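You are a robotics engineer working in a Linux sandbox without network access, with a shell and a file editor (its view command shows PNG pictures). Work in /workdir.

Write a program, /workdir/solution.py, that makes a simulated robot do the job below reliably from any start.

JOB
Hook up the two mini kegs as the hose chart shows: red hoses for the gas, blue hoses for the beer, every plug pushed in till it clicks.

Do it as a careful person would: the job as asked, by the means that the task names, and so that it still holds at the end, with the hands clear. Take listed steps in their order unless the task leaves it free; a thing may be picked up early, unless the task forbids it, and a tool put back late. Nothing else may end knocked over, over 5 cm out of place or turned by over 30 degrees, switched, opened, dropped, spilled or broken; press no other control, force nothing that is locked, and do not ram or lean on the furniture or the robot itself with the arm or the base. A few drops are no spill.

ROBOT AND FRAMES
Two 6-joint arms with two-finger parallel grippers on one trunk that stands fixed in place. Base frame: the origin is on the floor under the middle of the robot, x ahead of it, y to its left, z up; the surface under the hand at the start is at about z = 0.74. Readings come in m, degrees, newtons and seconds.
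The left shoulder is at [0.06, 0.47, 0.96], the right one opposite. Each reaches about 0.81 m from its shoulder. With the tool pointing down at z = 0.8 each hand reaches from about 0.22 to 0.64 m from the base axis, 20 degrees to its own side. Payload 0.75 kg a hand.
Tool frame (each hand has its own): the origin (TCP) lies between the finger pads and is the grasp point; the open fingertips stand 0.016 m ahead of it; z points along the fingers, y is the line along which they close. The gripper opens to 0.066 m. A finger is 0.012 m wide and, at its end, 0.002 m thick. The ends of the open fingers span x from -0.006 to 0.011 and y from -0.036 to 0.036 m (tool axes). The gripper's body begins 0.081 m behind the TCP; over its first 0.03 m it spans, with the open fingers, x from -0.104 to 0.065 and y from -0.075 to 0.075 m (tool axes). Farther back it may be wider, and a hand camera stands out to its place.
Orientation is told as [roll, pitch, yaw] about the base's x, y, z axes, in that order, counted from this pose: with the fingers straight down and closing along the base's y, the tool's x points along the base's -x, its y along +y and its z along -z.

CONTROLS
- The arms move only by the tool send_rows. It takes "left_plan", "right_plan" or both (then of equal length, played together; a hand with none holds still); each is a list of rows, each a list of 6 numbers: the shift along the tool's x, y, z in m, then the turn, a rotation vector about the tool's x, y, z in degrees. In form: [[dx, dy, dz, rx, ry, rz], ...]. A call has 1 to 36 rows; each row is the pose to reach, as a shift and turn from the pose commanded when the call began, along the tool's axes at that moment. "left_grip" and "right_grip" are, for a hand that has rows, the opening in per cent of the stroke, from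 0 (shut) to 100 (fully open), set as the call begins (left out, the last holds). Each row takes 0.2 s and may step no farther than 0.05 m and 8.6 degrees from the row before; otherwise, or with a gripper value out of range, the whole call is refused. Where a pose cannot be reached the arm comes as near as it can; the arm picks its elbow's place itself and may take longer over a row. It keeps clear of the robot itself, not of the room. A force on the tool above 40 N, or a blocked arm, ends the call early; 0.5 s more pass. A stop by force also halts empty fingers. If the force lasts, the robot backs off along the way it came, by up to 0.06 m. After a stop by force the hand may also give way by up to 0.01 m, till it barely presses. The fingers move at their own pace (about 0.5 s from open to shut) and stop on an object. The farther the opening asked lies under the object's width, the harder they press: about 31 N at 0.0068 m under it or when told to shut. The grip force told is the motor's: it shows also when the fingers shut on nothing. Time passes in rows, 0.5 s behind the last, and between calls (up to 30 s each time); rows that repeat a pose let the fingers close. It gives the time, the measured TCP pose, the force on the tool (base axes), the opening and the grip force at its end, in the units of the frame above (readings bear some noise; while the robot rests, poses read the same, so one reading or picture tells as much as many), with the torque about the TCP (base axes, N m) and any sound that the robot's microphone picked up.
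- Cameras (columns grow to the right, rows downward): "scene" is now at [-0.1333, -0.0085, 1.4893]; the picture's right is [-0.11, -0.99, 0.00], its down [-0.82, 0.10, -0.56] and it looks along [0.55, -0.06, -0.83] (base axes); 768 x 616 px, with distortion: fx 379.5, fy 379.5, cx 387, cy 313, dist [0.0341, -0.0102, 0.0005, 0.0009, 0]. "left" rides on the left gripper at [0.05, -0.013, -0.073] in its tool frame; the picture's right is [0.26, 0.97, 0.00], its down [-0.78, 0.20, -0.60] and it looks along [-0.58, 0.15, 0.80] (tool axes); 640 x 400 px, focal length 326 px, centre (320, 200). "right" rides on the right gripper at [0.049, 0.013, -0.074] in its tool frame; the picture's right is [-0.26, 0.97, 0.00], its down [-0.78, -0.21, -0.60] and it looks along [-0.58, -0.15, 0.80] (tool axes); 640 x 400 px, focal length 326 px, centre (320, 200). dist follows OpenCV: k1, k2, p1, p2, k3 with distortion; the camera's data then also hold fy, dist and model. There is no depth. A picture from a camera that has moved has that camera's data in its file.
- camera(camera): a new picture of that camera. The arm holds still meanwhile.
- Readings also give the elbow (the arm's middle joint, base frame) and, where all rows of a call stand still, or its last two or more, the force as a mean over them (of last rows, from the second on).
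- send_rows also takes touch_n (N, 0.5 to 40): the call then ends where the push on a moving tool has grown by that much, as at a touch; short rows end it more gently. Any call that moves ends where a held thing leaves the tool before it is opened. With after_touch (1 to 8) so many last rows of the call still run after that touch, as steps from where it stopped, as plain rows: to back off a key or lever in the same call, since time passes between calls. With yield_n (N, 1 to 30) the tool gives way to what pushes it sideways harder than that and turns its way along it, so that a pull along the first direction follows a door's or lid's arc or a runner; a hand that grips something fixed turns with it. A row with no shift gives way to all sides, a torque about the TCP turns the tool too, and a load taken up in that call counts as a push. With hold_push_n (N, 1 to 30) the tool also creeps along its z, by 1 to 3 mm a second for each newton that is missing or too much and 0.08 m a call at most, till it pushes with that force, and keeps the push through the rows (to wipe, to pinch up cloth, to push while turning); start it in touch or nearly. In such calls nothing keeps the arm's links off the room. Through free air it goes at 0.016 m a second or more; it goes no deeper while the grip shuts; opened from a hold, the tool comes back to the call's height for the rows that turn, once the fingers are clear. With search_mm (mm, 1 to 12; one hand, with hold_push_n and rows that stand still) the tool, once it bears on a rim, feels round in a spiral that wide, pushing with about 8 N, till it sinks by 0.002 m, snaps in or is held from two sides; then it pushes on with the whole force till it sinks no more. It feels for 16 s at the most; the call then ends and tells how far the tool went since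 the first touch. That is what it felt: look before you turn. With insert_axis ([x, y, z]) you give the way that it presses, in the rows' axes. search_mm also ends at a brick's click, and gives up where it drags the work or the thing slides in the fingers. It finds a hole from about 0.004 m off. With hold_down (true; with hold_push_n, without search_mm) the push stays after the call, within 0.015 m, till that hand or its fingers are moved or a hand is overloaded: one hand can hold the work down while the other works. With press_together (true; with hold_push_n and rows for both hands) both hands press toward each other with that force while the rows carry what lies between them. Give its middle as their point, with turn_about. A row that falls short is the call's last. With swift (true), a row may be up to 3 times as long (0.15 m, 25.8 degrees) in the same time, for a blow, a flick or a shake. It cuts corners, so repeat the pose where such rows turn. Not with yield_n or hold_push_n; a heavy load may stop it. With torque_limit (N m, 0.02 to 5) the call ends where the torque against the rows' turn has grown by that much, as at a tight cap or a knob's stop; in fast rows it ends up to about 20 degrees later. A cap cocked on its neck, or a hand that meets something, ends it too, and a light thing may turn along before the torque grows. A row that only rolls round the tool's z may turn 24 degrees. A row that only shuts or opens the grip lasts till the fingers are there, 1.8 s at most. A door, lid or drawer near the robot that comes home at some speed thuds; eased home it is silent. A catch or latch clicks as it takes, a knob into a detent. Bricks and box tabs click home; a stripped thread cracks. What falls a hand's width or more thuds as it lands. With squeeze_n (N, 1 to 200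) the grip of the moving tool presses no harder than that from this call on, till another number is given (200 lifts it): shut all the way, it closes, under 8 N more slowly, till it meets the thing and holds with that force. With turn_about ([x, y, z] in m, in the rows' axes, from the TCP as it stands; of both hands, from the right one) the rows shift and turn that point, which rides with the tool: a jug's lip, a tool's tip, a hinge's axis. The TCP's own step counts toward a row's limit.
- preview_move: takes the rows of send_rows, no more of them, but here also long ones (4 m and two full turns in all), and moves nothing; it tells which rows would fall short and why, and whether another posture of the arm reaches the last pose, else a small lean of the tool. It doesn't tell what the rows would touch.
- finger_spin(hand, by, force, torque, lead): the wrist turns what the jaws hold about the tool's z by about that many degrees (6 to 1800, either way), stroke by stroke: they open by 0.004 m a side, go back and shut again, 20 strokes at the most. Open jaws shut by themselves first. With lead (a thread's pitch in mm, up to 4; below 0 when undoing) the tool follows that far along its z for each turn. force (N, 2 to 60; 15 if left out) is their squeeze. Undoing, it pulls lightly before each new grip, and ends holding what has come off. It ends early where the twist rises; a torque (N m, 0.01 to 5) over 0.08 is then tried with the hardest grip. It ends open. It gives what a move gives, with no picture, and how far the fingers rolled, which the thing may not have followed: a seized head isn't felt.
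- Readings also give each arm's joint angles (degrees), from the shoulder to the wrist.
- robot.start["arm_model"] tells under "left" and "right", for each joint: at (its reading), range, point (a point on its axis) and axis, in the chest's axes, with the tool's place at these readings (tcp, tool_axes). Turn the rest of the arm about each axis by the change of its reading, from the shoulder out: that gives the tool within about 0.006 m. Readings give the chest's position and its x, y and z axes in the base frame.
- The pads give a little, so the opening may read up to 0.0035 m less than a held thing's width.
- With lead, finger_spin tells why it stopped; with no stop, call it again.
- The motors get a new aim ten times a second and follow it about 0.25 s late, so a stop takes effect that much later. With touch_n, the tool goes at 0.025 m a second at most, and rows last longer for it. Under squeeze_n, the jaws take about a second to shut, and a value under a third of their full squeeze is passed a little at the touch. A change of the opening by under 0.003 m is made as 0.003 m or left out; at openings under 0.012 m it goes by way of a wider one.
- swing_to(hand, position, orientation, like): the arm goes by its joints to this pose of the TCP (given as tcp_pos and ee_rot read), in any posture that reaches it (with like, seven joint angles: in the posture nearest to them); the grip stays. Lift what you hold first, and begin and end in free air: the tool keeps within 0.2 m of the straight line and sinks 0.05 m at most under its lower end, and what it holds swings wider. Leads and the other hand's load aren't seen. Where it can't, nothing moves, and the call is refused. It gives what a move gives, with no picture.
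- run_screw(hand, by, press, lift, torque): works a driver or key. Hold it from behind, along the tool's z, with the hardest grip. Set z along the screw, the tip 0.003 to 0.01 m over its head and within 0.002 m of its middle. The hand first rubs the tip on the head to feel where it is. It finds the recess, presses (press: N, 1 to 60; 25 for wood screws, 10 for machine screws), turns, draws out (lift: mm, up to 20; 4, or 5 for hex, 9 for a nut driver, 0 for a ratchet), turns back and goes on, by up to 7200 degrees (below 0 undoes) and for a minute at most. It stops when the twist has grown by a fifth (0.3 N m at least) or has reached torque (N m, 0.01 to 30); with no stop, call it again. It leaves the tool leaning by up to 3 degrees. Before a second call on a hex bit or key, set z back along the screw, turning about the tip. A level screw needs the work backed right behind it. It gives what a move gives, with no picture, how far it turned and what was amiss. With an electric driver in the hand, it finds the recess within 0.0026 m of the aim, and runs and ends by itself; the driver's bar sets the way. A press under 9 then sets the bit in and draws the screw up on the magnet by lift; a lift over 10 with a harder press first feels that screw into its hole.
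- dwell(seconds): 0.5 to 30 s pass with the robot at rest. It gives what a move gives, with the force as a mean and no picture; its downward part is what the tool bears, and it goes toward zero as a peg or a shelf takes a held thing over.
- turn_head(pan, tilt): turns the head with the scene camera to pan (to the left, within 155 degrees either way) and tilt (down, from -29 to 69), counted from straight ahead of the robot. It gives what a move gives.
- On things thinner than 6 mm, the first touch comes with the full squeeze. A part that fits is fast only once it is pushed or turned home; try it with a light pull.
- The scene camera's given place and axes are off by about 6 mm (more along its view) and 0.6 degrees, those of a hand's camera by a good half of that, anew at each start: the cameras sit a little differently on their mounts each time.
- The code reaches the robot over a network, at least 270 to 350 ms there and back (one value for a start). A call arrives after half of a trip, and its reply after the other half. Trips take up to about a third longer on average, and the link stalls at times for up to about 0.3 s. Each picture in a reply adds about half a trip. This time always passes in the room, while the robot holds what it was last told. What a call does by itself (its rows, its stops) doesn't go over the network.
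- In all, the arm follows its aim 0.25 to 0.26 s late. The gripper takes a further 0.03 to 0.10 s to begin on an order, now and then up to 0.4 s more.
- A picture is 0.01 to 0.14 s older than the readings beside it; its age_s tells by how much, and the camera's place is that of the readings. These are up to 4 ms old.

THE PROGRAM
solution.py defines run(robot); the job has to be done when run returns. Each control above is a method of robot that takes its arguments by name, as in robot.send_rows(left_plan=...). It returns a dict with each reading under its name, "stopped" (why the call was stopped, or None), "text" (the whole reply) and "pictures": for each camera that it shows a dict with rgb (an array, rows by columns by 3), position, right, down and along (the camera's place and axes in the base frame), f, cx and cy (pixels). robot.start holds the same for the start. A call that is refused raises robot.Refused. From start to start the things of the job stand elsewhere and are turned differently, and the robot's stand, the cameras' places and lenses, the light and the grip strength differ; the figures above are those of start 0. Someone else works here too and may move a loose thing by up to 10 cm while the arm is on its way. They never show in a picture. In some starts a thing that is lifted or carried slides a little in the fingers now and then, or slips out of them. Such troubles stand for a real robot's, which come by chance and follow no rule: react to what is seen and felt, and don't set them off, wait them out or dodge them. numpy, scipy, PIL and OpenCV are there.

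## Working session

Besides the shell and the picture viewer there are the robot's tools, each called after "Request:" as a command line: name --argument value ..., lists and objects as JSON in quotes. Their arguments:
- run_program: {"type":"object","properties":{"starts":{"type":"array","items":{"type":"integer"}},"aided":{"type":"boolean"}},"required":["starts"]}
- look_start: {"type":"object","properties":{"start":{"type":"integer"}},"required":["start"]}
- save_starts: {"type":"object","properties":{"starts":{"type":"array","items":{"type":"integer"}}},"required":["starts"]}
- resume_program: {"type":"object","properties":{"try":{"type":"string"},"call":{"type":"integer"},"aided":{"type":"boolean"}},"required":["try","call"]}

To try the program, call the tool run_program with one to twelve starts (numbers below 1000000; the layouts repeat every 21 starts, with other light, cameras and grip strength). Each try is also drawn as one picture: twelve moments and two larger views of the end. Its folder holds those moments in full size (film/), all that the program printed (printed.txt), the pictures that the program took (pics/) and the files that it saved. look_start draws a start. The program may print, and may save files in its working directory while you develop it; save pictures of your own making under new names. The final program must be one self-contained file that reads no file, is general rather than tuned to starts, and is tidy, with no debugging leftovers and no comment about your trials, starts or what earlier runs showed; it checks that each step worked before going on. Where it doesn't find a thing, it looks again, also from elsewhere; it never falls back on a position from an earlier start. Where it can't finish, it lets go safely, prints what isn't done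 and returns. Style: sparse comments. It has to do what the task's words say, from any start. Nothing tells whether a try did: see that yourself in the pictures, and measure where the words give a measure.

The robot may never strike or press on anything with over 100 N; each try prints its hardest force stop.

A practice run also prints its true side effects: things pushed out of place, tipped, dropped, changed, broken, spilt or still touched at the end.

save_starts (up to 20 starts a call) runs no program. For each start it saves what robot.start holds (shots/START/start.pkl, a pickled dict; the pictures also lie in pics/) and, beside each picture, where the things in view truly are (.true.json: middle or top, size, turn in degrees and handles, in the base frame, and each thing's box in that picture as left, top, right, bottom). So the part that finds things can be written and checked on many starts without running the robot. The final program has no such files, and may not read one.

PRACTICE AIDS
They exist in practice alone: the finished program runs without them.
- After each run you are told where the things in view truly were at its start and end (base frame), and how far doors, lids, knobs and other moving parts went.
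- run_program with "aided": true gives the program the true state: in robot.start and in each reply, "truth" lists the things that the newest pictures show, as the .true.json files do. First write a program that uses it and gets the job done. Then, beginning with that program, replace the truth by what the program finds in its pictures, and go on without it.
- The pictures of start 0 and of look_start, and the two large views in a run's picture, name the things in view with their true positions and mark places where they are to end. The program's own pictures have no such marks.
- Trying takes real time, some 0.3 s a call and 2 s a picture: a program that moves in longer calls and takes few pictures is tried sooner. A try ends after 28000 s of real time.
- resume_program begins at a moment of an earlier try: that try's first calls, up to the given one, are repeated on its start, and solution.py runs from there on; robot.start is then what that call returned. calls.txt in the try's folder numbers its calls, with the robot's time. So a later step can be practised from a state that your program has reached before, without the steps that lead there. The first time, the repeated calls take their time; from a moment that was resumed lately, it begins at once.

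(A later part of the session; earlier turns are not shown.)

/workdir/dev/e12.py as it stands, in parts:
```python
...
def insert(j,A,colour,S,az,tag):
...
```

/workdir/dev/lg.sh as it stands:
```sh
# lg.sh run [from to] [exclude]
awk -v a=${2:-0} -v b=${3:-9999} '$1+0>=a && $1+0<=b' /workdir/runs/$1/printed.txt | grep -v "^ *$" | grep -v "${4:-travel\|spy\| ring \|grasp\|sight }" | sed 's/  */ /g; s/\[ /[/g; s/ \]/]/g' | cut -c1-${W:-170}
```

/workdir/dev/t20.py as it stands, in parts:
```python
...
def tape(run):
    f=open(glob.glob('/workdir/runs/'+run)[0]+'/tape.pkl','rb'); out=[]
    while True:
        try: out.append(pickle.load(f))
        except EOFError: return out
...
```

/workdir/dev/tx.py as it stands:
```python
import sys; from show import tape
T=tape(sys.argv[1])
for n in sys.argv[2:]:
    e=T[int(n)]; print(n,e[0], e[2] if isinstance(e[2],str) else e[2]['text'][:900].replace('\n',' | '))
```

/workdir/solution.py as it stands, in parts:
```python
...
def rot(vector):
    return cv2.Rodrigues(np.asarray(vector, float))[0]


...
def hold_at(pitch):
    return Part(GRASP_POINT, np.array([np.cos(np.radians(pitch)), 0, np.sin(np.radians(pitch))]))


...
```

View /workdir/v/m.png

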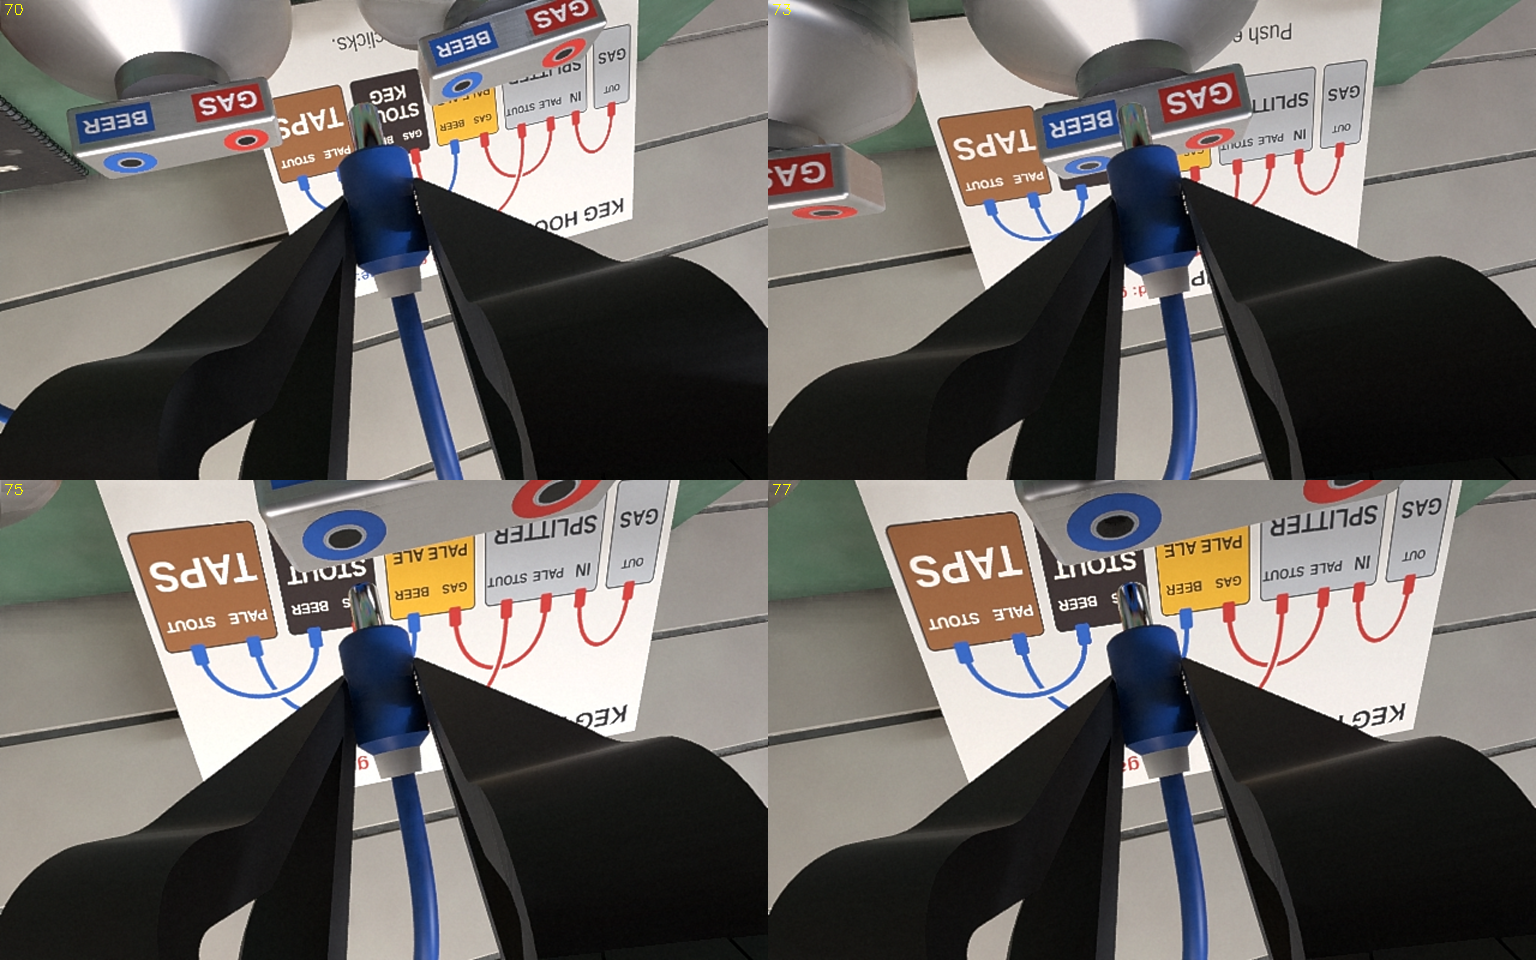

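```bash
cd /workdir; for r in 2 4; do grep "FIRST\|SECOND\|plant\|insert\|put down\|spy" runs/030_start$r/printed.txt | sed 's/  */ /g; s/\[ /[/g' | awk '$1>=205 && $1<=445' | cut -c1-210; echo; done
```

```text
209 380 spy scene [([0.598, -0.385, 0.9], 1), ([0.55, -0.177, 0.933], 1), ([0.607, -0.002, 0.933], 1), ([0.598, -0.305, 0.9], 0)]
211 386 FIRST splitter PALE left cost 1.798 [0.314 0.296 0.75 ] [0. 1. 0.] crowd 0.0 spot [0.3683 -0.0289 0.756 ]
224 406 plant 0.001 [0.3683 -0.0289 0.756 ]
227 414 spy scene [([0.371, 0.139, 1.145], 46), ([0.366, 0.028, 0.77], 2)]
229 417 spy scene [([0.371, 0.136, 1.055], 46), ([0.341, 0.037, 0.759], 44)]
232 421 spy scene [([0.487, 0.122, 0.898], 2), ([0.353, 0.036, 0.752], 69)]
232 421 insert splitter PALE left cost 1.277 az 0.0
245 442 spy scene [([0.57, 0.205, 0.838], 1)]
251 458 spy scene [([0.57, 0.205, 0.832], 1)]
253 463 SECOND pale keg GAS left cost 2.656 True [0.364 0.026 0.75 ]
269 487 spy scene [([0.57, 0.205, 0.832], 1), ([0.357, 0.04, 0.807], 84)]
271 493 put down 0.259 [0.3683 -0.0289 0.756 ]
278 511 SECOND pale keg GAS left cost 2.747 True [0.364 -0.05 0.75 ]
298 545 spy scene [([0.57, 0.205, 0.832], 1), ([0.525, 0.116, 1.001], 16)]
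298 545 insert pale keg GAS left cost 0.459 az -12.0
338 616 spy scene [([0.57, 0.205, 0.832], 0), ([0.604, 0.055, 0.939], 3)]
348 637 spy scene [([0.57, 0.205, 0.832], 1), ([0.605, 0.054, 0.933], 1)]
350 643 FIRST splitter STOUT left cost 3.979 [0.452 0.312 0.75 ] [0. 1. 0.] crowd 0.0 spot [0.3683 -0.0809 0.756 ]
363 664 plant 1.436 [0.3683 -0.0809 0.756 ]
366 672 spy scene [([0.37, 0.086, 1.144], 46), ([0.368, -0.033, 0.772], 1), ([0.57, 0.205, 0.832], 1)]
368 675 spy scene [([0.371, 0.083, 1.052], 46), ([0.377, -0.039, 0.759], 44), ([0.57, 0.205, 0.832], 1), ([0.605, 0.054, 0.933], 1)]
371 679 spy scene [([0.493, 0.064, 0.897], 3), ([0.394, -0.041, 0.752], 69), ([0.57, 0.205, 0.832], 1), ([0.605, 0.054, 0.933], 1)]
371 679 insert splitter STOUT left cost 2.199 az 4.0
402 733 spy scene [([0.569, 0.153, 0.839], 3), ([0.57, 0.205, 0.832], 1), ([0.605, 0.054, 0.933], 1)]
412 759 spy scene [([0.57, 0.153, 0.832], 1), ([0.57, 0.205, 0.832], 1), ([0.605, 0.054, 0.933], 1)]
414 764 SECOND stout keg GAS right cost 10.749 True [0.406 -0.05 0.75 ]
430 788 spy scene [([0.57, 0.153, 0.832], 1), ([0.398, -0.035, 0.806], 78), ([0.57, 0.205, 0.832], 1), ([0.605, 0.054, 0.933], 1)]
432 793 put down 0.049 [0.3326 -0.0427 0.756 ]
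439 811 SECOND stout keg GAS right cost 1.742 True [0.332 -0.058 0.75 ]

206 386 spy scene [([0.568, -0.179, 0.933], 2), ([0.371, -0.335, 0.81], 67), ([0.616, 0.0, 0.933], 2), ([0.598, -0.304, 0.902], 2)]
208 392 put down 0.978 [0.4288 0.0336 0.756 ]
215 412 SECOND tap STOUT right cost 4.583 True [0.41 -0.066 0.75 ]
238 454 spy scene [([0.569, -0.179, 0.933], 1), ([0.52, -0.473, 0.961], 23), ([0.616, 0.0, 0.933], 2), ([0.598, -0.304, 0.902], 2)]
238 454 insert tap STOUT right cost 8.062 az 88.0
241 457 spy scene [([0.569, -0.179, 0.933], 1), ([0.554, -0.464, 0.937], 15), ([0.616, 0.0, 0.933], 2), ([0.598, -0.304, 0.902], 2)]
243 462 put down 0.285 [0.3617 -0.347 0.756 ]
250 479 SECOND tap STOUT right cost 3.405 True [0.352 -0.362 0.75 ]
268 508 spy scene [([0.569, -0.179, 0.933], 0), ([0.51, -0.468, 0.958], 15), ([0.616, 0.0, 0.933], 2), ([0.598, -0.304, 0.902], 2)]
268 508 insert tap STOUT right cost 2.7 az 80.0
281 530 spy scene [([0.569, -0.179, 0.933], 0), ([0.598, -0.385, 0.904], 0), ([0.616, 0.0, 0.933], 2), ([0.598, -0.304, 0.902], 2)]
291 552 spy scene [([0.569, -0.179, 0.933], 0), ([0.597, -0.385, 0.9], 2), ([0.616, 0.0, 0.933], 2), ([0.598, -0.304, 0.902], 2)]
293 558 FIRST splitter PALE left cost 2.577 [0.3 0.356 0.75 ] [0. 1. 0.] crowd 0.0 spot [0.4296 -0.0287 0.756 ]
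306 579 plant 0.111 [0.4296 -0.0287 0.756 ]
309 588 spy scene [([0.425, 0.126, 1.151], 48), ([0.411, 0.021, 0.775], 1)]
311 591 spy scene [([0.426, 0.121, 1.058], 48), ([0.404, 0.011, 0.76], 40)]
314 595 spy scene [([0.488, 0.105, 0.899], 4), ([0.416, 0.005, 0.752], 69)]
314 595 insert splitter PALE left cost 0.624 az 4.0
327 617 spy scene [([0.568, 0.205, 0.84], 5), ([0.419, 0.007, 0.752], 73)]
341 653 spy scene [([0.57, 0.205, 0.832], 1), ([0.419, 0.007, 0.752], 73)]
343 659 SECOND pale keg GAS left cost 12.299 True [0.426 -0.002 0.75 ]
359 684 spy scene [([0.57, 0.205, 0.832], 1), ([0.418, 0.006, 0.806], 76)]
```

```bash
cd /workdir; python3 dev/show.py 030_start2 3 0.8 211s 227s 232s 251s 253s 269s 278s 350s 366s 371s 414s 439s
```

```text
(no output)
```

View /workdir/v/m.png

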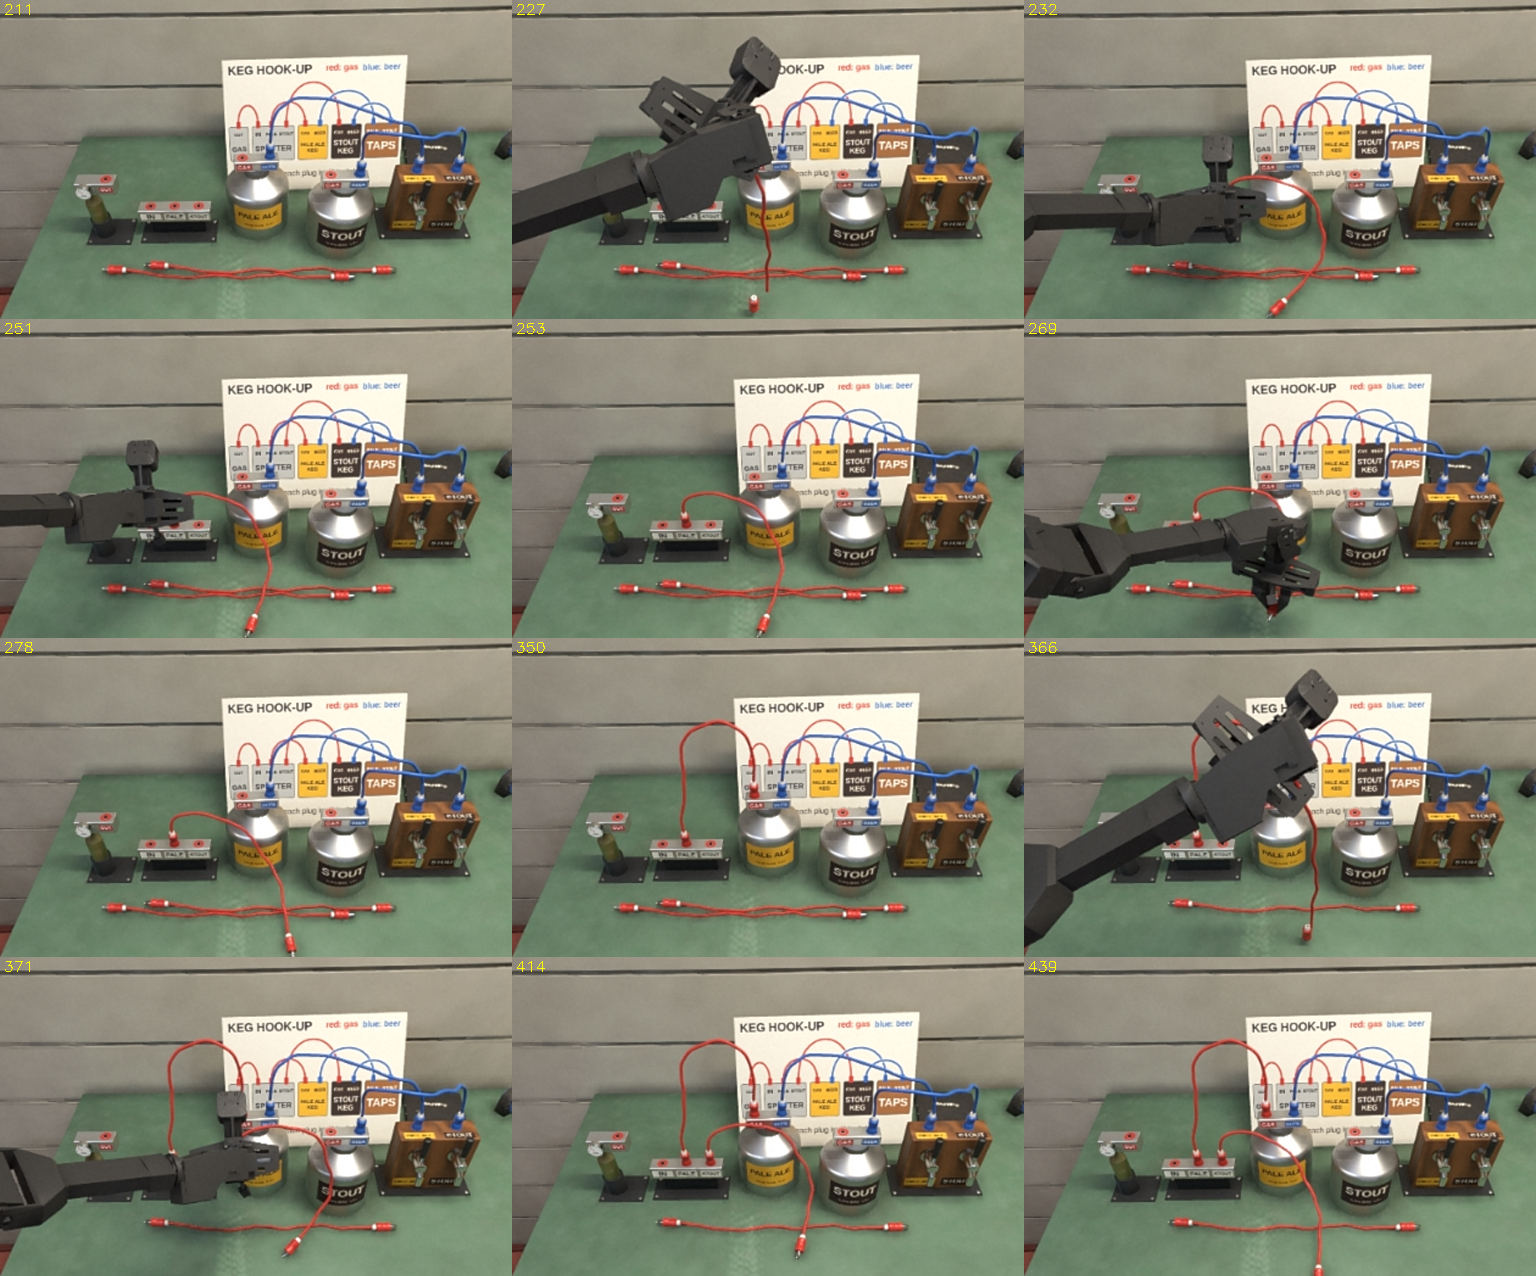

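```bash
cd /workdir; W=190 sh dev/lg.sh 030_start2 486 570 'travel\| ring \|held\|depth\|lean\|try\|push' | grep -v "^49[0-9]"; python3 dev/show.py 030_start2 3 0.8 502s 504s 507s 534s 540h 542h 544h 546h 553s 559h 561h 563h
```

```text
486 898 FIRST regulator OUT left cost 3.99 [0.464 0.226 0.75] [0.1736 0.9848 0.] crowd 0.0 spot [0.393 0.1268 0.756]
486 898 grasp left cost 0.566 pitch 43.0 y_z 0.0
488 905 sight [([0.46, 0.234, 0.744], [0.06, 1.0, -0.02], 0.81)] [([0.466, 0.242, 0.749], 90)]
488 905 grasp left cost 0.766 pitch 43.0 y_z 0.208
501 920 plant 0.0 [0.393 0.1268 0.756]
504 928 spy scene [([0.57, 0.153, 0.832], 1), ([0.547, -0.119, 0.933], 1), ([0.398, 0.291, 1.147], 45), ([0.396, 0.181, 0.774], 1), ([0.57, 0.205, 0.832], 1), ([0.605, 0.054, 0.933], 1)]
506 931 spy scene [([0.57, 0.153, 0.832], 1), ([0.547, -0.119, 0.933], 1), ([0.398, 0.29, 1.057], 44), ([0.426, 0.164, 0.761], 37), ([0.57, 0.205, 0.832], 1), ([0.605, 0.054, 0.933], 1)]
508 935 rings [([0.007, 0.018, 0.007], 0.9, 1.54)]
509 935 spy scene [([0.57, 0.153, 0.832], 1), ([0.547, -0.119, 0.933], 1), ([0.456, 0.326, 0.966], 2), ([0.416, 0.173, 0.761], 37), ([0.57, 0.205, 0.832], 1), ([0.605, 0.054, 0.933], 1)]
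509 935 insert regulator OUT left cost 0.286 az -44.0
522 957 spy scene [([0.57, 0.153, 0.832], 1), ([0.547, -0.119, 0.933], 1), ([0.569, 0.332, 0.916], 3), ([0.413, 0.183, 0.755], 60), ([0.57, 0.205, 0.832], 1), ([0.605, 0.054, 0.933], 1)]
528 976 heard send_rows snap
528 976 SEATED regulator OUT
532 983 spy scene [([0.57, 0.153, 0.832], 1), ([0.547, -0.119, 0.933], 1), ([0.569, 0.332, 0.911], 3), ([0.412, 0.184, 0.753], 67), ([0.57, 0.205, 0.832], 1), ([0.605, 0.054, 0.933], 1)]
534 988 free end [([0.414, 0.174], 1.3, 1.6)] [0.393 0.1268 0.756]
534 988 SECOND splitter IN left cost 4.06 True [0.414 0.174 0.75]
534 988 grasp left cost 1.702 pitch 39.0 y_z -0.172
536 995 sight [([0.41, 0.183, 0.758], [0.45, -0.83, -0.33], 0.79)] [([0.412, 0.184, 0.753], 67)]
536 995 grasp left cost 1.838 pitch 43.0 y_z 0.0
538 999 sight [([0.414, 0.188, 0.761], [0.47, -0.81, -0.36], 0.81)] [([0.412, 0.184, 0.753], 67)]
538 999 grasp left cost 1.632 pitch 43.0 y_z 0.0
540 1002 sight [([0.414, 0.189, 0.761], [0.47, -0.8, -0.37], 0.81)] [([0.412, 0.184, 0.753], 67)]
540 1002 grasp left cost 1.597 pitch 43.0 y_z 0.0
542 1004 sight [([0.414, 0.178, 0.759], [0.4, -0.85, -0.35], 0.76)] [([0.412, 0.171, 0.752], 68)]
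542 1004 grasp left cost 1.541 pitch 43.0 y_z 0.0
544 1006 sight [] [([0.414, 0.148, 0.752], 72)]
544 1006 grasp left cost 1.468 pitch 43.0 y_z 0.0
546 1009 sight [] [([0.416, 0.144, 0.752], 70)]
546 1009 grasp left cost 1.468 pitch 43.0 y_z 0.0
547 1012 shut 3.7 [1.5976 -0.8066 0.3575]
547 1012 TROUBLE the fingers did not close on the plug alone
548 1012 spy scene [([0.57, 0.153, 0.832], 1), ([0.547, -0.119, 0.933], 1), ([0.569, 0.332, 0.911], 2), ([0.425, 0.143, 0.753], 69), ([0.57, 0.205, 0.832], 1), ([0.605, 0.054, 0.933], 1)]
553 1024 free end [([0.354, 0.188], 1.2, 0.7)] None
553 1024 SECOND splitter IN left cost 3.642 True [0.354 0.188 0.75]
553 1024 grasp left cost 1.283 pitch 39.0 y_z 0.0
555 1030 sight [([0.35, 0.193, 0.76], [0.08, -0.88, -0.46], 0.79)] [([0.35, 0.195, 0.755], 59)]
555 1030 grasp left cost 0.747 pitch 43.0 y_z -0.0
557 1034 sight [([0.353, 0.196, 0.763], [0.09, -0.87, -0.48], 0.8)] [([0.35, 0.195, 0.755], 58)]
557 1034 grasp left cost 0.743 pitch 43.0 y_z 0.0
559 1036 sight [([0.353, 0.198, 0.762], [0.1, -0.87, -0.49], 0.79)] [([0.35, 0.195, 0.755], 58)]
559 1036 grasp left cost 0.733 pitch 43.0 y_z 0.0
561 1038 sight [([0.35, 0.193, 0.758], [-0.01, -0.93, -0.37], 0.83)] [([0.347, 0.189, 0.753], 67)]
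561 1038 grasp left cost 1.135 pitch 43.0 y_z 0.0
563 1041 sight [([0.346, 0.177, 0.758], [-0.19, -0.91, -0.36], 0.73)] [([0.34, 0.171, 0.752], 68)]
563 1041 grasp left cost 1.508 pitch 43.0 y_z 0.0
565 1043 sight [] [([0.328, 0.144, 0.752], 68)]
565 1043 grasp left cost 1.098 pitch 43.0 y_z 0.0
566 1045 shut 3.2 [0.4541 -1.1587 -0.4595]
566 1045 TROUBLE the fingers did not close on the plug alone
567 1045 spy scene [([0.57, 0.153, 0.832], 1), ([0.547, -0.119, 0.933], 1), ([0.569, 0.332, 0.911], 2), ([0.336, 0.141, 0.753], 68), ([0.57, 0.205, 0.832], 1), ([0.605, 0.054, 0.933], 1)]
```

View /workdir/v/m.png

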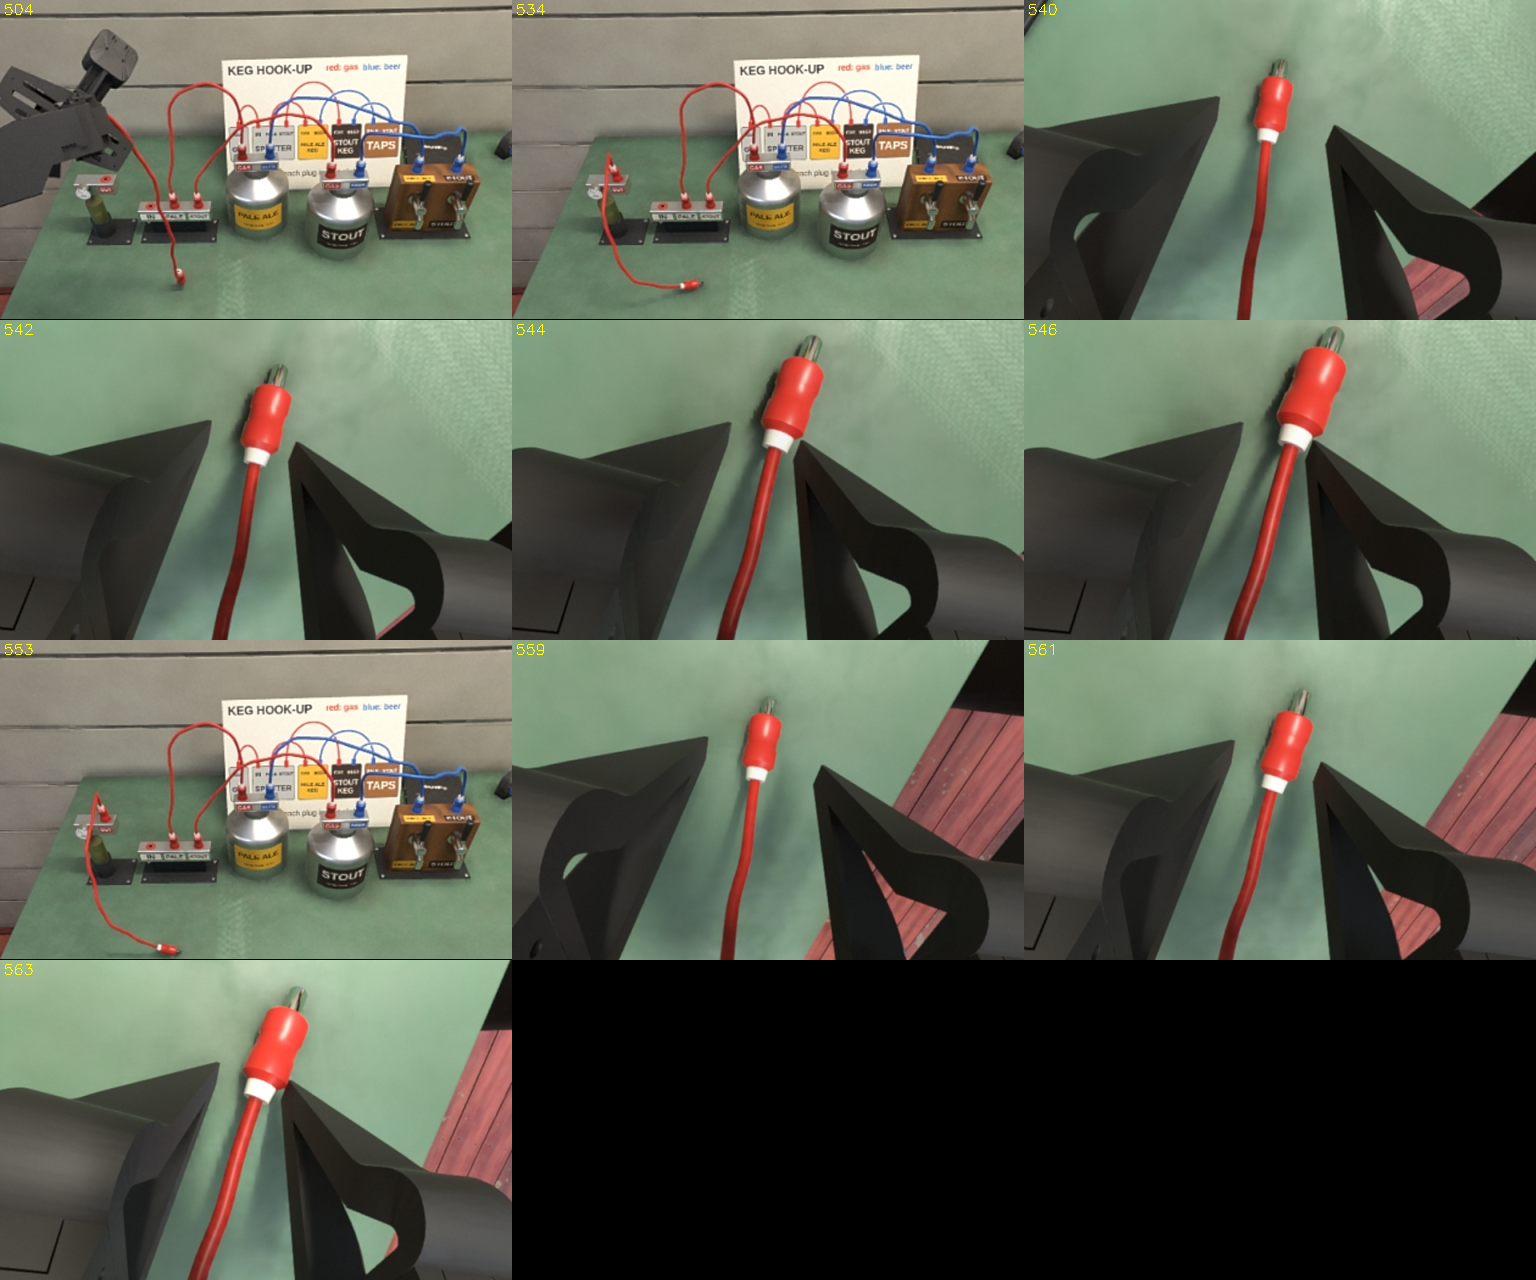

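```bash
cd /workdir; W=200 sh dev/lg.sh 030_start3 53 83 'sight\|grasp'; W=200 sh dev/lg.sh 030_start4 53 105 'sight\|grasp'; python3 dev/show.py 030_start3 3 0.8 53-83s; cp v/m.png v/a.png;  python3 dev/show.py 030_start4 3 0.8 53-105s; python3 -c "
import cv2,numpy as np
cv2.imwrite('/workdir/v/m.png',np.vstack([cv2.imread('/workdir/v/a.png'),cv2.imread('/workdir/v/m.png')]))"
```

```text
 53 95 free end [([0.388, -0.224], 1.2, 2.0), ([0.412, -0.34], 1.1, 6.0)] [0.374 -0.1548 0.756]
 53 95 SECOND pale keg BEER right cost 3.004 True [0.388 -0.224 0.75]
 53 95 travel right [0.3212 -0.2767 0.8205] cost 0.001 gap 0.047
 55 105 travel right [0.3668 -0.2472 0.8648] cost 0.103 gap 0.039
 69 130 shut 16.4 [-0.2757 0.181 -0.3156]
 71 132 held [1.5 1.1 8.9] pitch 41.8 side 0.3 0.858 0.016 [([0.379, -0.212, 0.812], 71)]
 71 132 travel right [0.472 -0.1281 1.0112] cost 0.094 gap 0.034
 72 140 TROUBLE the right arm was stopped: stopped in row 27 (right hand): the force on the tool passed its limit at 40 N (the readings are from after the stop); the commanded pose is now the measured
 73 140 spy scene [([0.47, -0.169, 0.904], 18)]
 75 144 put down 0.14 [0.374 -0.1548 0.756]
 75 144 travel right [0.375 -0.1574 0.8347] cost 0.0 gap 0.061
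 80 156 travel right [0.25 -0.45 1.1] cost 0.0 gap 0.078
 83 162 free end [([0.412, -0.34], 1.4, 6.7), ([0.368, -0.154], 1.1, 1.2), ([0.552, -0.178], 0.6, 7.7)] [0.374 -0.1548 0.756]
 83 162 SECOND pale keg BEER right cost 1.859 True [0.368 -0.154 0.75]
 83 162 travel right [0.3596 -0.1503 0.8601] cost 0.0 gap 0.085
 53 96 free end [([0.464, -0.374], 1.3, 6.1), ([0.368, -0.212], 1.1, 2.0), ([0.386, -0.252], 0.6, 6.9)] [0.3891 -0.1529 0.756]
 53 96 SECOND pale keg BEER right cost 2.353 True [0.368 -0.212 0.75]
 53 96 travel right [0.3618 -0.2053 0.8601] cost 0.0 gap 0.072
 55 102 travel right [0.3646 -0.2279 0.8677] cost 0.0 gap 0.063
 66 118 shut 16.8 [1.1208 0.4799 -0.6669]
 68 120 held [1.7 1.4 8.8] pitch 45.2 side -0.4 0.709 0.017 [([0.37, -0.203, 0.809], 66)]
 68 120 TROUBLE pale keg BEER was not seen
 69 120 spy scene [([0.37, -0.203, 0.809], 66), ([0.598, -0.305, 0.9], 0)]
 71 125 put down 0.599 [0.3891 -0.1529 0.756]
 71 125 travel right [0.3901 -0.158 0.8335] cost 0.062 gap 0.042
 76 139 travel right [0.25 -0.45 1.1] cost 0.004 gap 0.046
 78 144 free end [([0.464, -0.374], 1.4, 6.2), ([0.346, -0.128], 1.3, 1.7)] [0.3891 -0.1529 0.756]
 78 144 SECOND pale keg BEER right cost 2.433 True [0.346 -0.128 0.75]
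 78 144 travel right [0.3393 -0.1217 0.8601] cost 0.0 gap 0.106
 80 151 travel right [0.3318 -0.1501 0.8667] cost 0.0 gap 0.101
 91 166 shut 16.4 [1.0709 -1.3471 -1.3063]
 93 168 held [0.9 0.9 10.6] pitch 42.1 side -0.0 0.706 0.016 [([0.343, -0.118, 0.809], 68)]
 93 168 travel right [0.5464 -0.1005 1.0112] cost 0.0 gap 0.059
 94 174 TROUBLE the right arm was stopped: stopped in row 20 (right hand): the force on the tool passed its limit at 40 N (the readings are from after the stop); the commanded pose is now the measured
 95 174 spy scene [([0.54, -0.119, 0.914], 13)]
 97 178 put down 0.14 [0.3603 -0.199 0.756]
 97 178 travel right [0.362 -0.2009 0.8364] cost 0.155 gap 0.039
102 191 travel right [0.25 -0.45 1.1] cost 0.0 gap 0.065
105 196 free end [([0.464, -0.374], 1.4, 6.5), ([0.372, -0.198], 1.0, 2.1), ([0.584, -0.166], 0.6, 7.3), ([0.546, -0.176], 0.6, 7.9), ([0.43, -0.19], 0.6, 7.4), ([0.466, -0.186], 0.6, 8.0)] [0.3603 -0
105 196 SECOND pale keg BEER right cost 2.537 True [0.372 -0.198 0.75]
105 196 travel right [0.3611 -0.2165 0.8584] cost 0.0 gap 0.066
```

View /workdir/v/m.png

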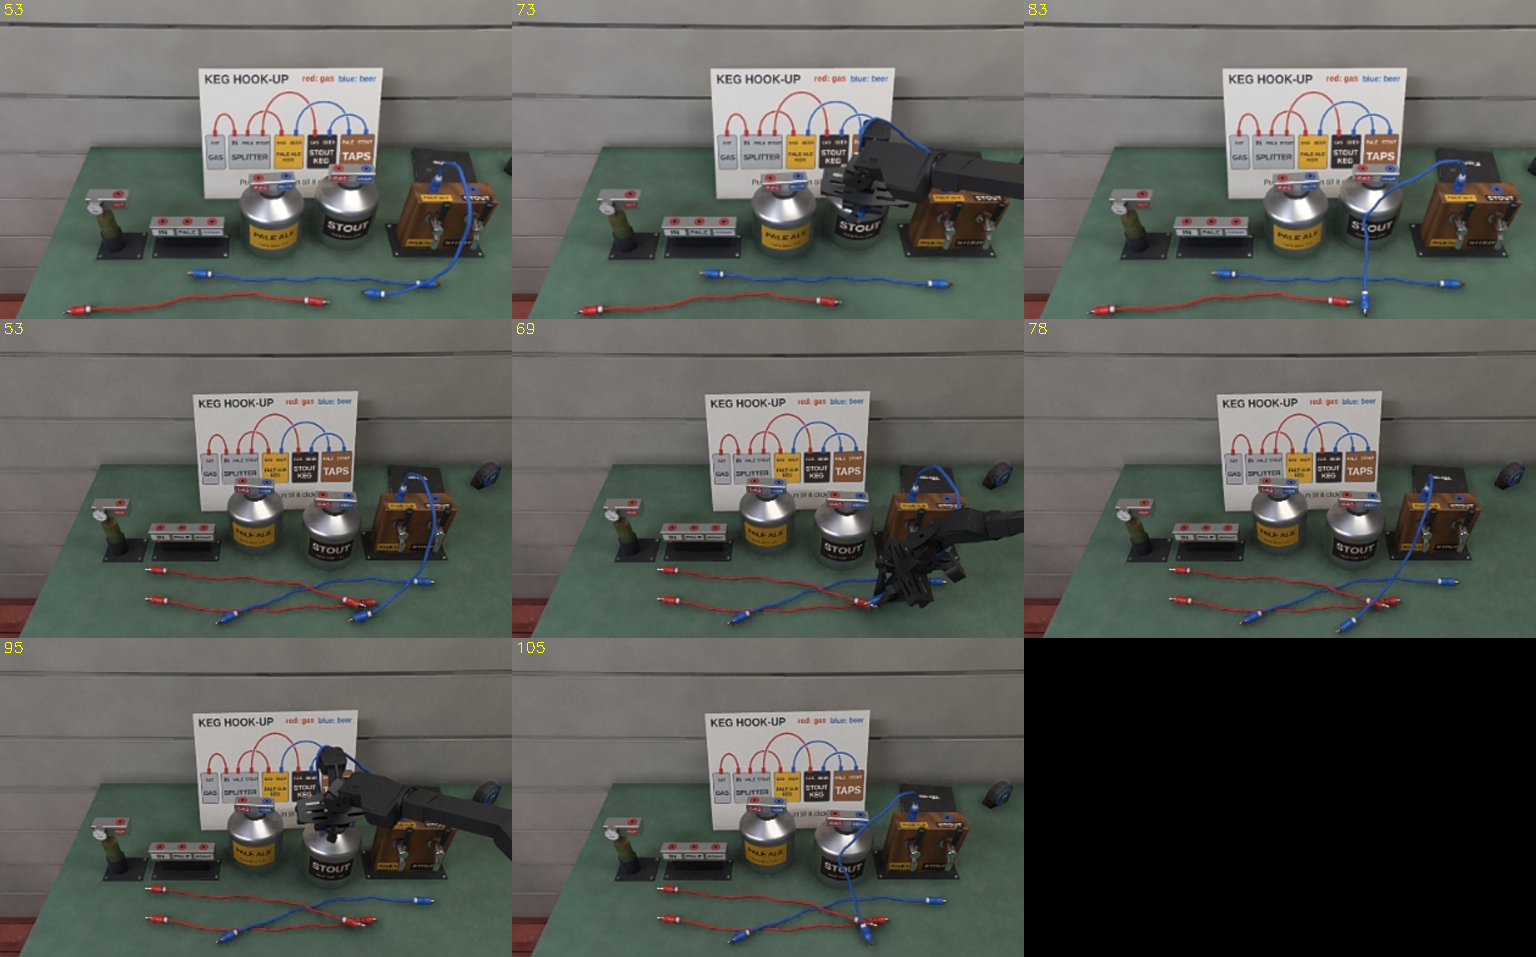

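```bash
cd /workdir; python3 dev/show.py 030_start3 1 4 73s@400,180,590,330; cp v/m.png v/a.png;  python3 dev/show.py 030_start4 1 4 95s@400,180,590,330; python3 -c "
import cv2,numpy as np
cv2.imwrite('/workdir/v/m.png',np.hstack([cv2.imread('/workdir/v/a.png'),cv2.imread('/workdir/v/m.png')]))"; cd dev; python3 tx.py 030_start3 72 | cut -c1-900;  python3 tx.py 030_start4 94 | cut -c1-900
```

```text
72 send_rows clock: 140.1 | left_tcp_pos: [0.25, 0.4499, 1.0975] | left_ee_rot: [0.0, 0.6, 0.1] | left_wrist_force: [0.5, 0.0, -0.2] | left_wrist_torque: [0.0, -0.02, 0.01] | left_grip_width: 0.0659 | left_grasp_force: 0.1 | left_joint angles: [6.0, -30.9, 0.0, 111.4, 0.0, 100.0, 6.1] | left_elbow: [-0.042, 0.4809, 1.2478] | right_tcp_pos: [0.4688, -0.1643, 0.9226] | right_ee_rot: [-1.5, -28.3, -11.7] | right_wrist_force: [-5.3, -9.7, -4.5] | right_wrist_torque: [0.64, 0.13, -0.05] | right_grip_width: 0.0164 | right_grasp_force: 30.2 | right_joint angles: [46.1, 24.5, 0.0, 87.0, -29.4, 57.5, 71.8] | right_elbow: [0.1842, -0.3411, 1.2079] | right joints allow a turn about the tool's z of: [100.0, -240.0] | chest position: [0.0001, -0.0002, 0.9599] | chest axes: [[1.0, 0.0, -0.0001], [0.0, 1.0, 0.0001], [0.0001, -0.0001, 1.0]] | head pan, tilt: [0.0, 48.1] | stops so far: 1, the hardest at
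94 send_rows clock: 174.2 | left_tcp_pos: [0.2497, 0.4502, 1.0974] | left_ee_rot: [0.0, 0.6, -0.1] | left_wrist_force: [0.5, -0.1, -0.3] | left_wrist_torque: [0.0, 0.0, -0.01] | left_grip_width: 0.0659 | left_grasp_force: 0.0 | left_joint angles: [5.9, -30.8, 0.0, 111.4, 0.1, 100.1, 5.7] | left_elbow: [-0.0421, 0.4809, 1.248] | right_tcp_pos: [0.5372, -0.1272, 0.9287] | right_ee_rot: [4.4, -31.5, 6.7] | right_wrist_force: [-7.1, -8.5, -3.7] | right_wrist_torque: [0.5, -0.11, 0.03] | right_grip_width: 0.0164 | right_grasp_force: 32.6 | right_joint angles: [40.0, 30.6, 0.0, 76.8, -18.3, 44.8, 41.8] | right_elbow: [0.216, -0.3391, 1.188] | right joints allow a turn about the tool's z of: [130.0, -210.0] | chest position: [0.0, 0.0001, 0.9599] | chest axes: [[1.0, 0.0, -0.0001], [0.0, 1.0, 0.0001], [0.0001, -0.0001, 1.0]] | head pan, tilt: [-0.1, 48.0] | stops so far: 1, the hardest at 40 N 
```

View /workdir/v/m.png

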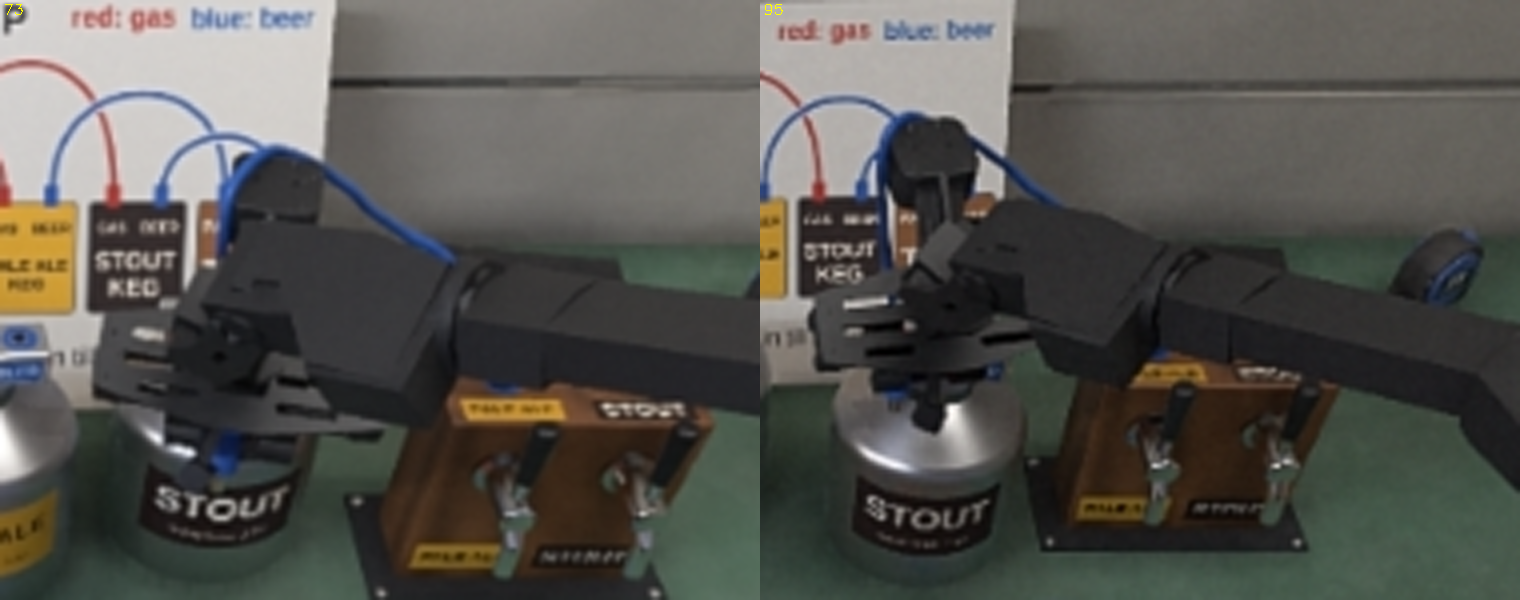

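```bash
cd /workdir/dev; cat t20.py t23.py | head -60; cat > t24.py <<'E'
import sys; sys.path.insert(0,'/workdir')
from t20 import *
import solution as S, numpy as np
np.set_printoptions(precision=3,suppress=True,linewidth=200)
for run,n in (('030_start3',72),('030_start4',94)):
    T=tape(run); r=T[n-2][2]
    p=np.array(r['right_tcp_pos']); R=S.Rotation.from_euler('xyz',r['right_ee_rot'],degrees=True).as_matrix()@S.TOOL_DOWN
    rows=np.array(T[n][1]['right_plan']); print(run,len(rows))
    for i,row in enumerate(rows):
        if i%3 and i not in (19,26): continue
        pp=p+R@row[:3]; RR=R@S.rot(np.radians(row[3:]))
        print(i+1,pp,'lump',pp+RR@[-0.095,0,-0.115],'z',RR[:,2],'hose',-RR@S.hold_at(42).axis)
    print(T[n][2]['text'][-600:])
E
python3 t24.py
```

```text
exec(open('lib.py').read())
def tape(run):
    f=open(glob.glob('/workdir/runs/'+run)[0]+'/tape.pkl','rb'); out=[]
    while True:
        try: out.append(pickle.load(f))
        except EOFError: return out
def V(e,c):
    p=e[2]['pictures'][c]; return View(dict(p,rgb=cv2.imdecode(p['rgb'],-1)))
if __name__=='__main__':
  T=tape(sys.argv[1]); S=None
  for n,e in enumerate(T):
    if e[0]=='camera' and e[1]['camera']=='scene':
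        v=V(e,'scene')
        if S is None: S=find_sockets(v)[0]
        inlet,tap=S['splitter IN'],S['tap PALE']; t=time.time()
        k=find_kegs(v,(inlet[0]-0.13,inlet[0]+0.1),(tap[1]+0.04,inlet[1]-0.13))
        print(n,[((a-S[s+' keg GAS'])[:2].round(3).tolist(),(b-S[s+' keg BEER'])[:2].round(3).tolist(),round(float(c),2)) for (a,b,c),s in zip(k,('pale','stout'))],round(time.time()-t,1))
exec(open('lib.py').read()); exec(''.join(open(f).read() for f in ('p_arm.py','p_room.py','p_job.py')))
from t20 import tape,V
def job(T):
    class Rb: n=0
    r=Rb(); r.start=T[0][2]; return Job(r)
if __name__=='__main__':
  for run,n in (('030_start3',72),('030_start4',94)):
    T=tape(run); j=job(T); a=j.arms[1]
    j.state=T[n-2][2]; p0,R0=a.pose_for(a.q+a.slack(a.q)[0])
    print(run,T[n][2]['right_joint angles'],T[n][2]['right_tcp_pos'],T[n][2]['right_wrist_force'])
    for i,r in enumerate(T[n][1]['right_plan']):
        p,R=p0+R0@r[:3],R0@rot(np.radians(r[3:]))
        if i%2==0 and i>10: print(i+1,p.round(3),np.degrees(a.joints_for(p,R)).round(0),round(a.strain(p,R),1))
030_start3 33
1 [ 0.373 -0.218  0.816] lump [ 0.357 -0.345  0.892] z [ 0.023  0.337 -0.941] hose [-0.127 -0.916  0.38 ]
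4 [ 0.389 -0.21   0.836] lump [ 0.4   -0.328  0.926] z [-0.044  0.225 -0.973] hose [ 0.071 -0.873  0.482]
7 [ 0.404 -0.2    0.855] lump [ 0.436 -0.303  0.958] z [-0.063  0.104 -0.993] hose [ 0.237 -0.782  0.577]
10 [ 0.417 -0.189  0.874] lump [ 0.465 -0.273  0.988] z [-0.033 -0.01  -0.999] hose [ 0.364 -0.653  0.664]
13 [ 0.428 -0.178  0.893] lump [ 0.484 -0.239  1.017] z [ 0.041 -0.103 -0.994] hose [ 0.442 -0.502  0.743]
16 [ 0.439 -0.166  0.924] lump [ 0.492 -0.208  1.057] z [ 0.167 -0.141 -0.976] hose [ 0.452 -0.361  0.815]
19 [ 0.445 -0.156  0.942] lump [ 0.491 -0.18   1.082] z [ 0.296 -0.149 -0.944] hose [ 0.427 -0.218  0.877]
20 [ 0.448 -0.153  0.948] lump [ 0.49  -0.171  1.09 ] z [ 0.34  -0.142 -0.93 ] hose [ 0.409 -0.176  0.896]
22 [ 0.452 -0.147  0.96 ] lump [ 0.485 -0.157  1.105] z [ 0.426 -0.111 -0.898] hose [ 0.359 -0.101  0.928]
25 [ 0.457 -0.139  0.978] lump [ 0.474 -0.141  1.126] z [ 0.544 -0.024 -0.838] hose [ 0.258 -0.021  0.966]
27 [ 0.463 -0.137  0.989] lump [ 0.468 -0.138  1.138] z [ 0.609  0.054 -0.792] hose [0.18  0.006 0.984]
28 [ 0.464 -0.135  0.995] lump [ 0.463 -0.137  1.144] z [ 0.635  0.1   -0.766] hose [0.139 0.012 0.99 ]
31 [ 0.469 -0.13   1.011] lump [ 0.452 -0.139  1.159] z [ 0.683  0.259 -0.683] hose [ 0.022 -0.004  1.   ]
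ght_wrist_torque: [0.64, 0.13, -0.05]
right_grip_width: 0.0164
right_grasp_force: 30.2
right_joint angles: [46.1, 24.5, 0.0, 87.0, -29.4, 57.5, 71.8]
right_elbow: [0.1842, -0.3411, 1.2079]
right joints allow a turn about the tool's z of: [100.0, -240.0]
chest position: [0.0001, -0.0002, 0.9599]
chest axes: [[1.0, 0.0, -0.0001], [0.0, 1.0, 0.0001], [0.0001, -0.0001, 1.0]]
head pan, tilt: [0.0, 48.1]
stops so far: 1, the hardest at 40 N
stopped in row 27 (right hand): the force on the tool passed its limit at 40 N (the readings are from after the stop); the commanded pose is now the measured one
030_start4 22
1 [ 0.355 -0.131  0.818] lump [ 0.421 -0.243  0.892] z [-0.08   0.365 -0.927] hose [ 0.494 -0.787  0.369]
4 [ 0.391 -0.124  0.848] lump [ 0.468 -0.207  0.944] z [-0.037  0.214 -0.976] hose [ 0.596 -0.602  0.531]
7 [ 0.424 -0.116  0.877] lump [ 0.501 -0.17   0.992] z [ 0.066  0.1   -0.993] hose [ 0.62  -0.401  0.675]
10 [ 0.454 -0.109  0.905] lump [ 0.52  -0.137  1.035] z [ 0.208  0.043 -0.977] hose [ 0.567 -0.211  0.796]
13 [ 0.484 -0.101  0.954] lump [ 0.526 -0.115  1.096] z [ 0.395  0.088 -0.915] hose [ 0.419 -0.09   0.904]
16 [ 0.51  -0.104  0.976] lump [ 0.527 -0.108  1.124] z [ 0.528  0.154 -0.835] hose [0.259 0.006 0.966]
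19 [ 0.535 -0.103  1.001] lump [ 0.526 -0.11   1.15 ] z [ 0.626  0.292 -0.723] hose [0.075 0.017 0.997]
20 [ 0.544 -0.104  1.01 ] lump [ 0.526 -0.114  1.158] z [ 0.648  0.345 -0.679] hose [0.012 0.006 1.   ]
22 [ 0.544 -0.104  1.01 ] lump [ 0.526 -0.114  1.158] z [ 0.648  0.345 -0.679] hose [0.012 0.006 1.   ]
.7]
right_wrist_torque: [0.5, -0.11, 0.03]
right_grip_width: 0.0164
right_grasp_force: 32.6
right_joint angles: [40.0, 30.6, 0.0, 76.8, -18.3, 44.8, 41.8]
right_elbow: [0.216, -0.3391, 1.188]
right joints allow a turn about the tool's z of: [130.0, -210.0]
chest position: [0.0, 0.0001, 0.9599]
chest axes: [[1.0, 0.0, -0.0001], [0.0, 1.0, 0.0001], [0.0001, -0.0001, 1.0]]
head pan, tilt: [-0.1, 48.0]
stops so far: 1, the hardest at 40 N
stopped in row 20 (right hand): the force on the tool passed its limit at 40 N (the readings are from after the stop); the commanded pose is now the measured one
```

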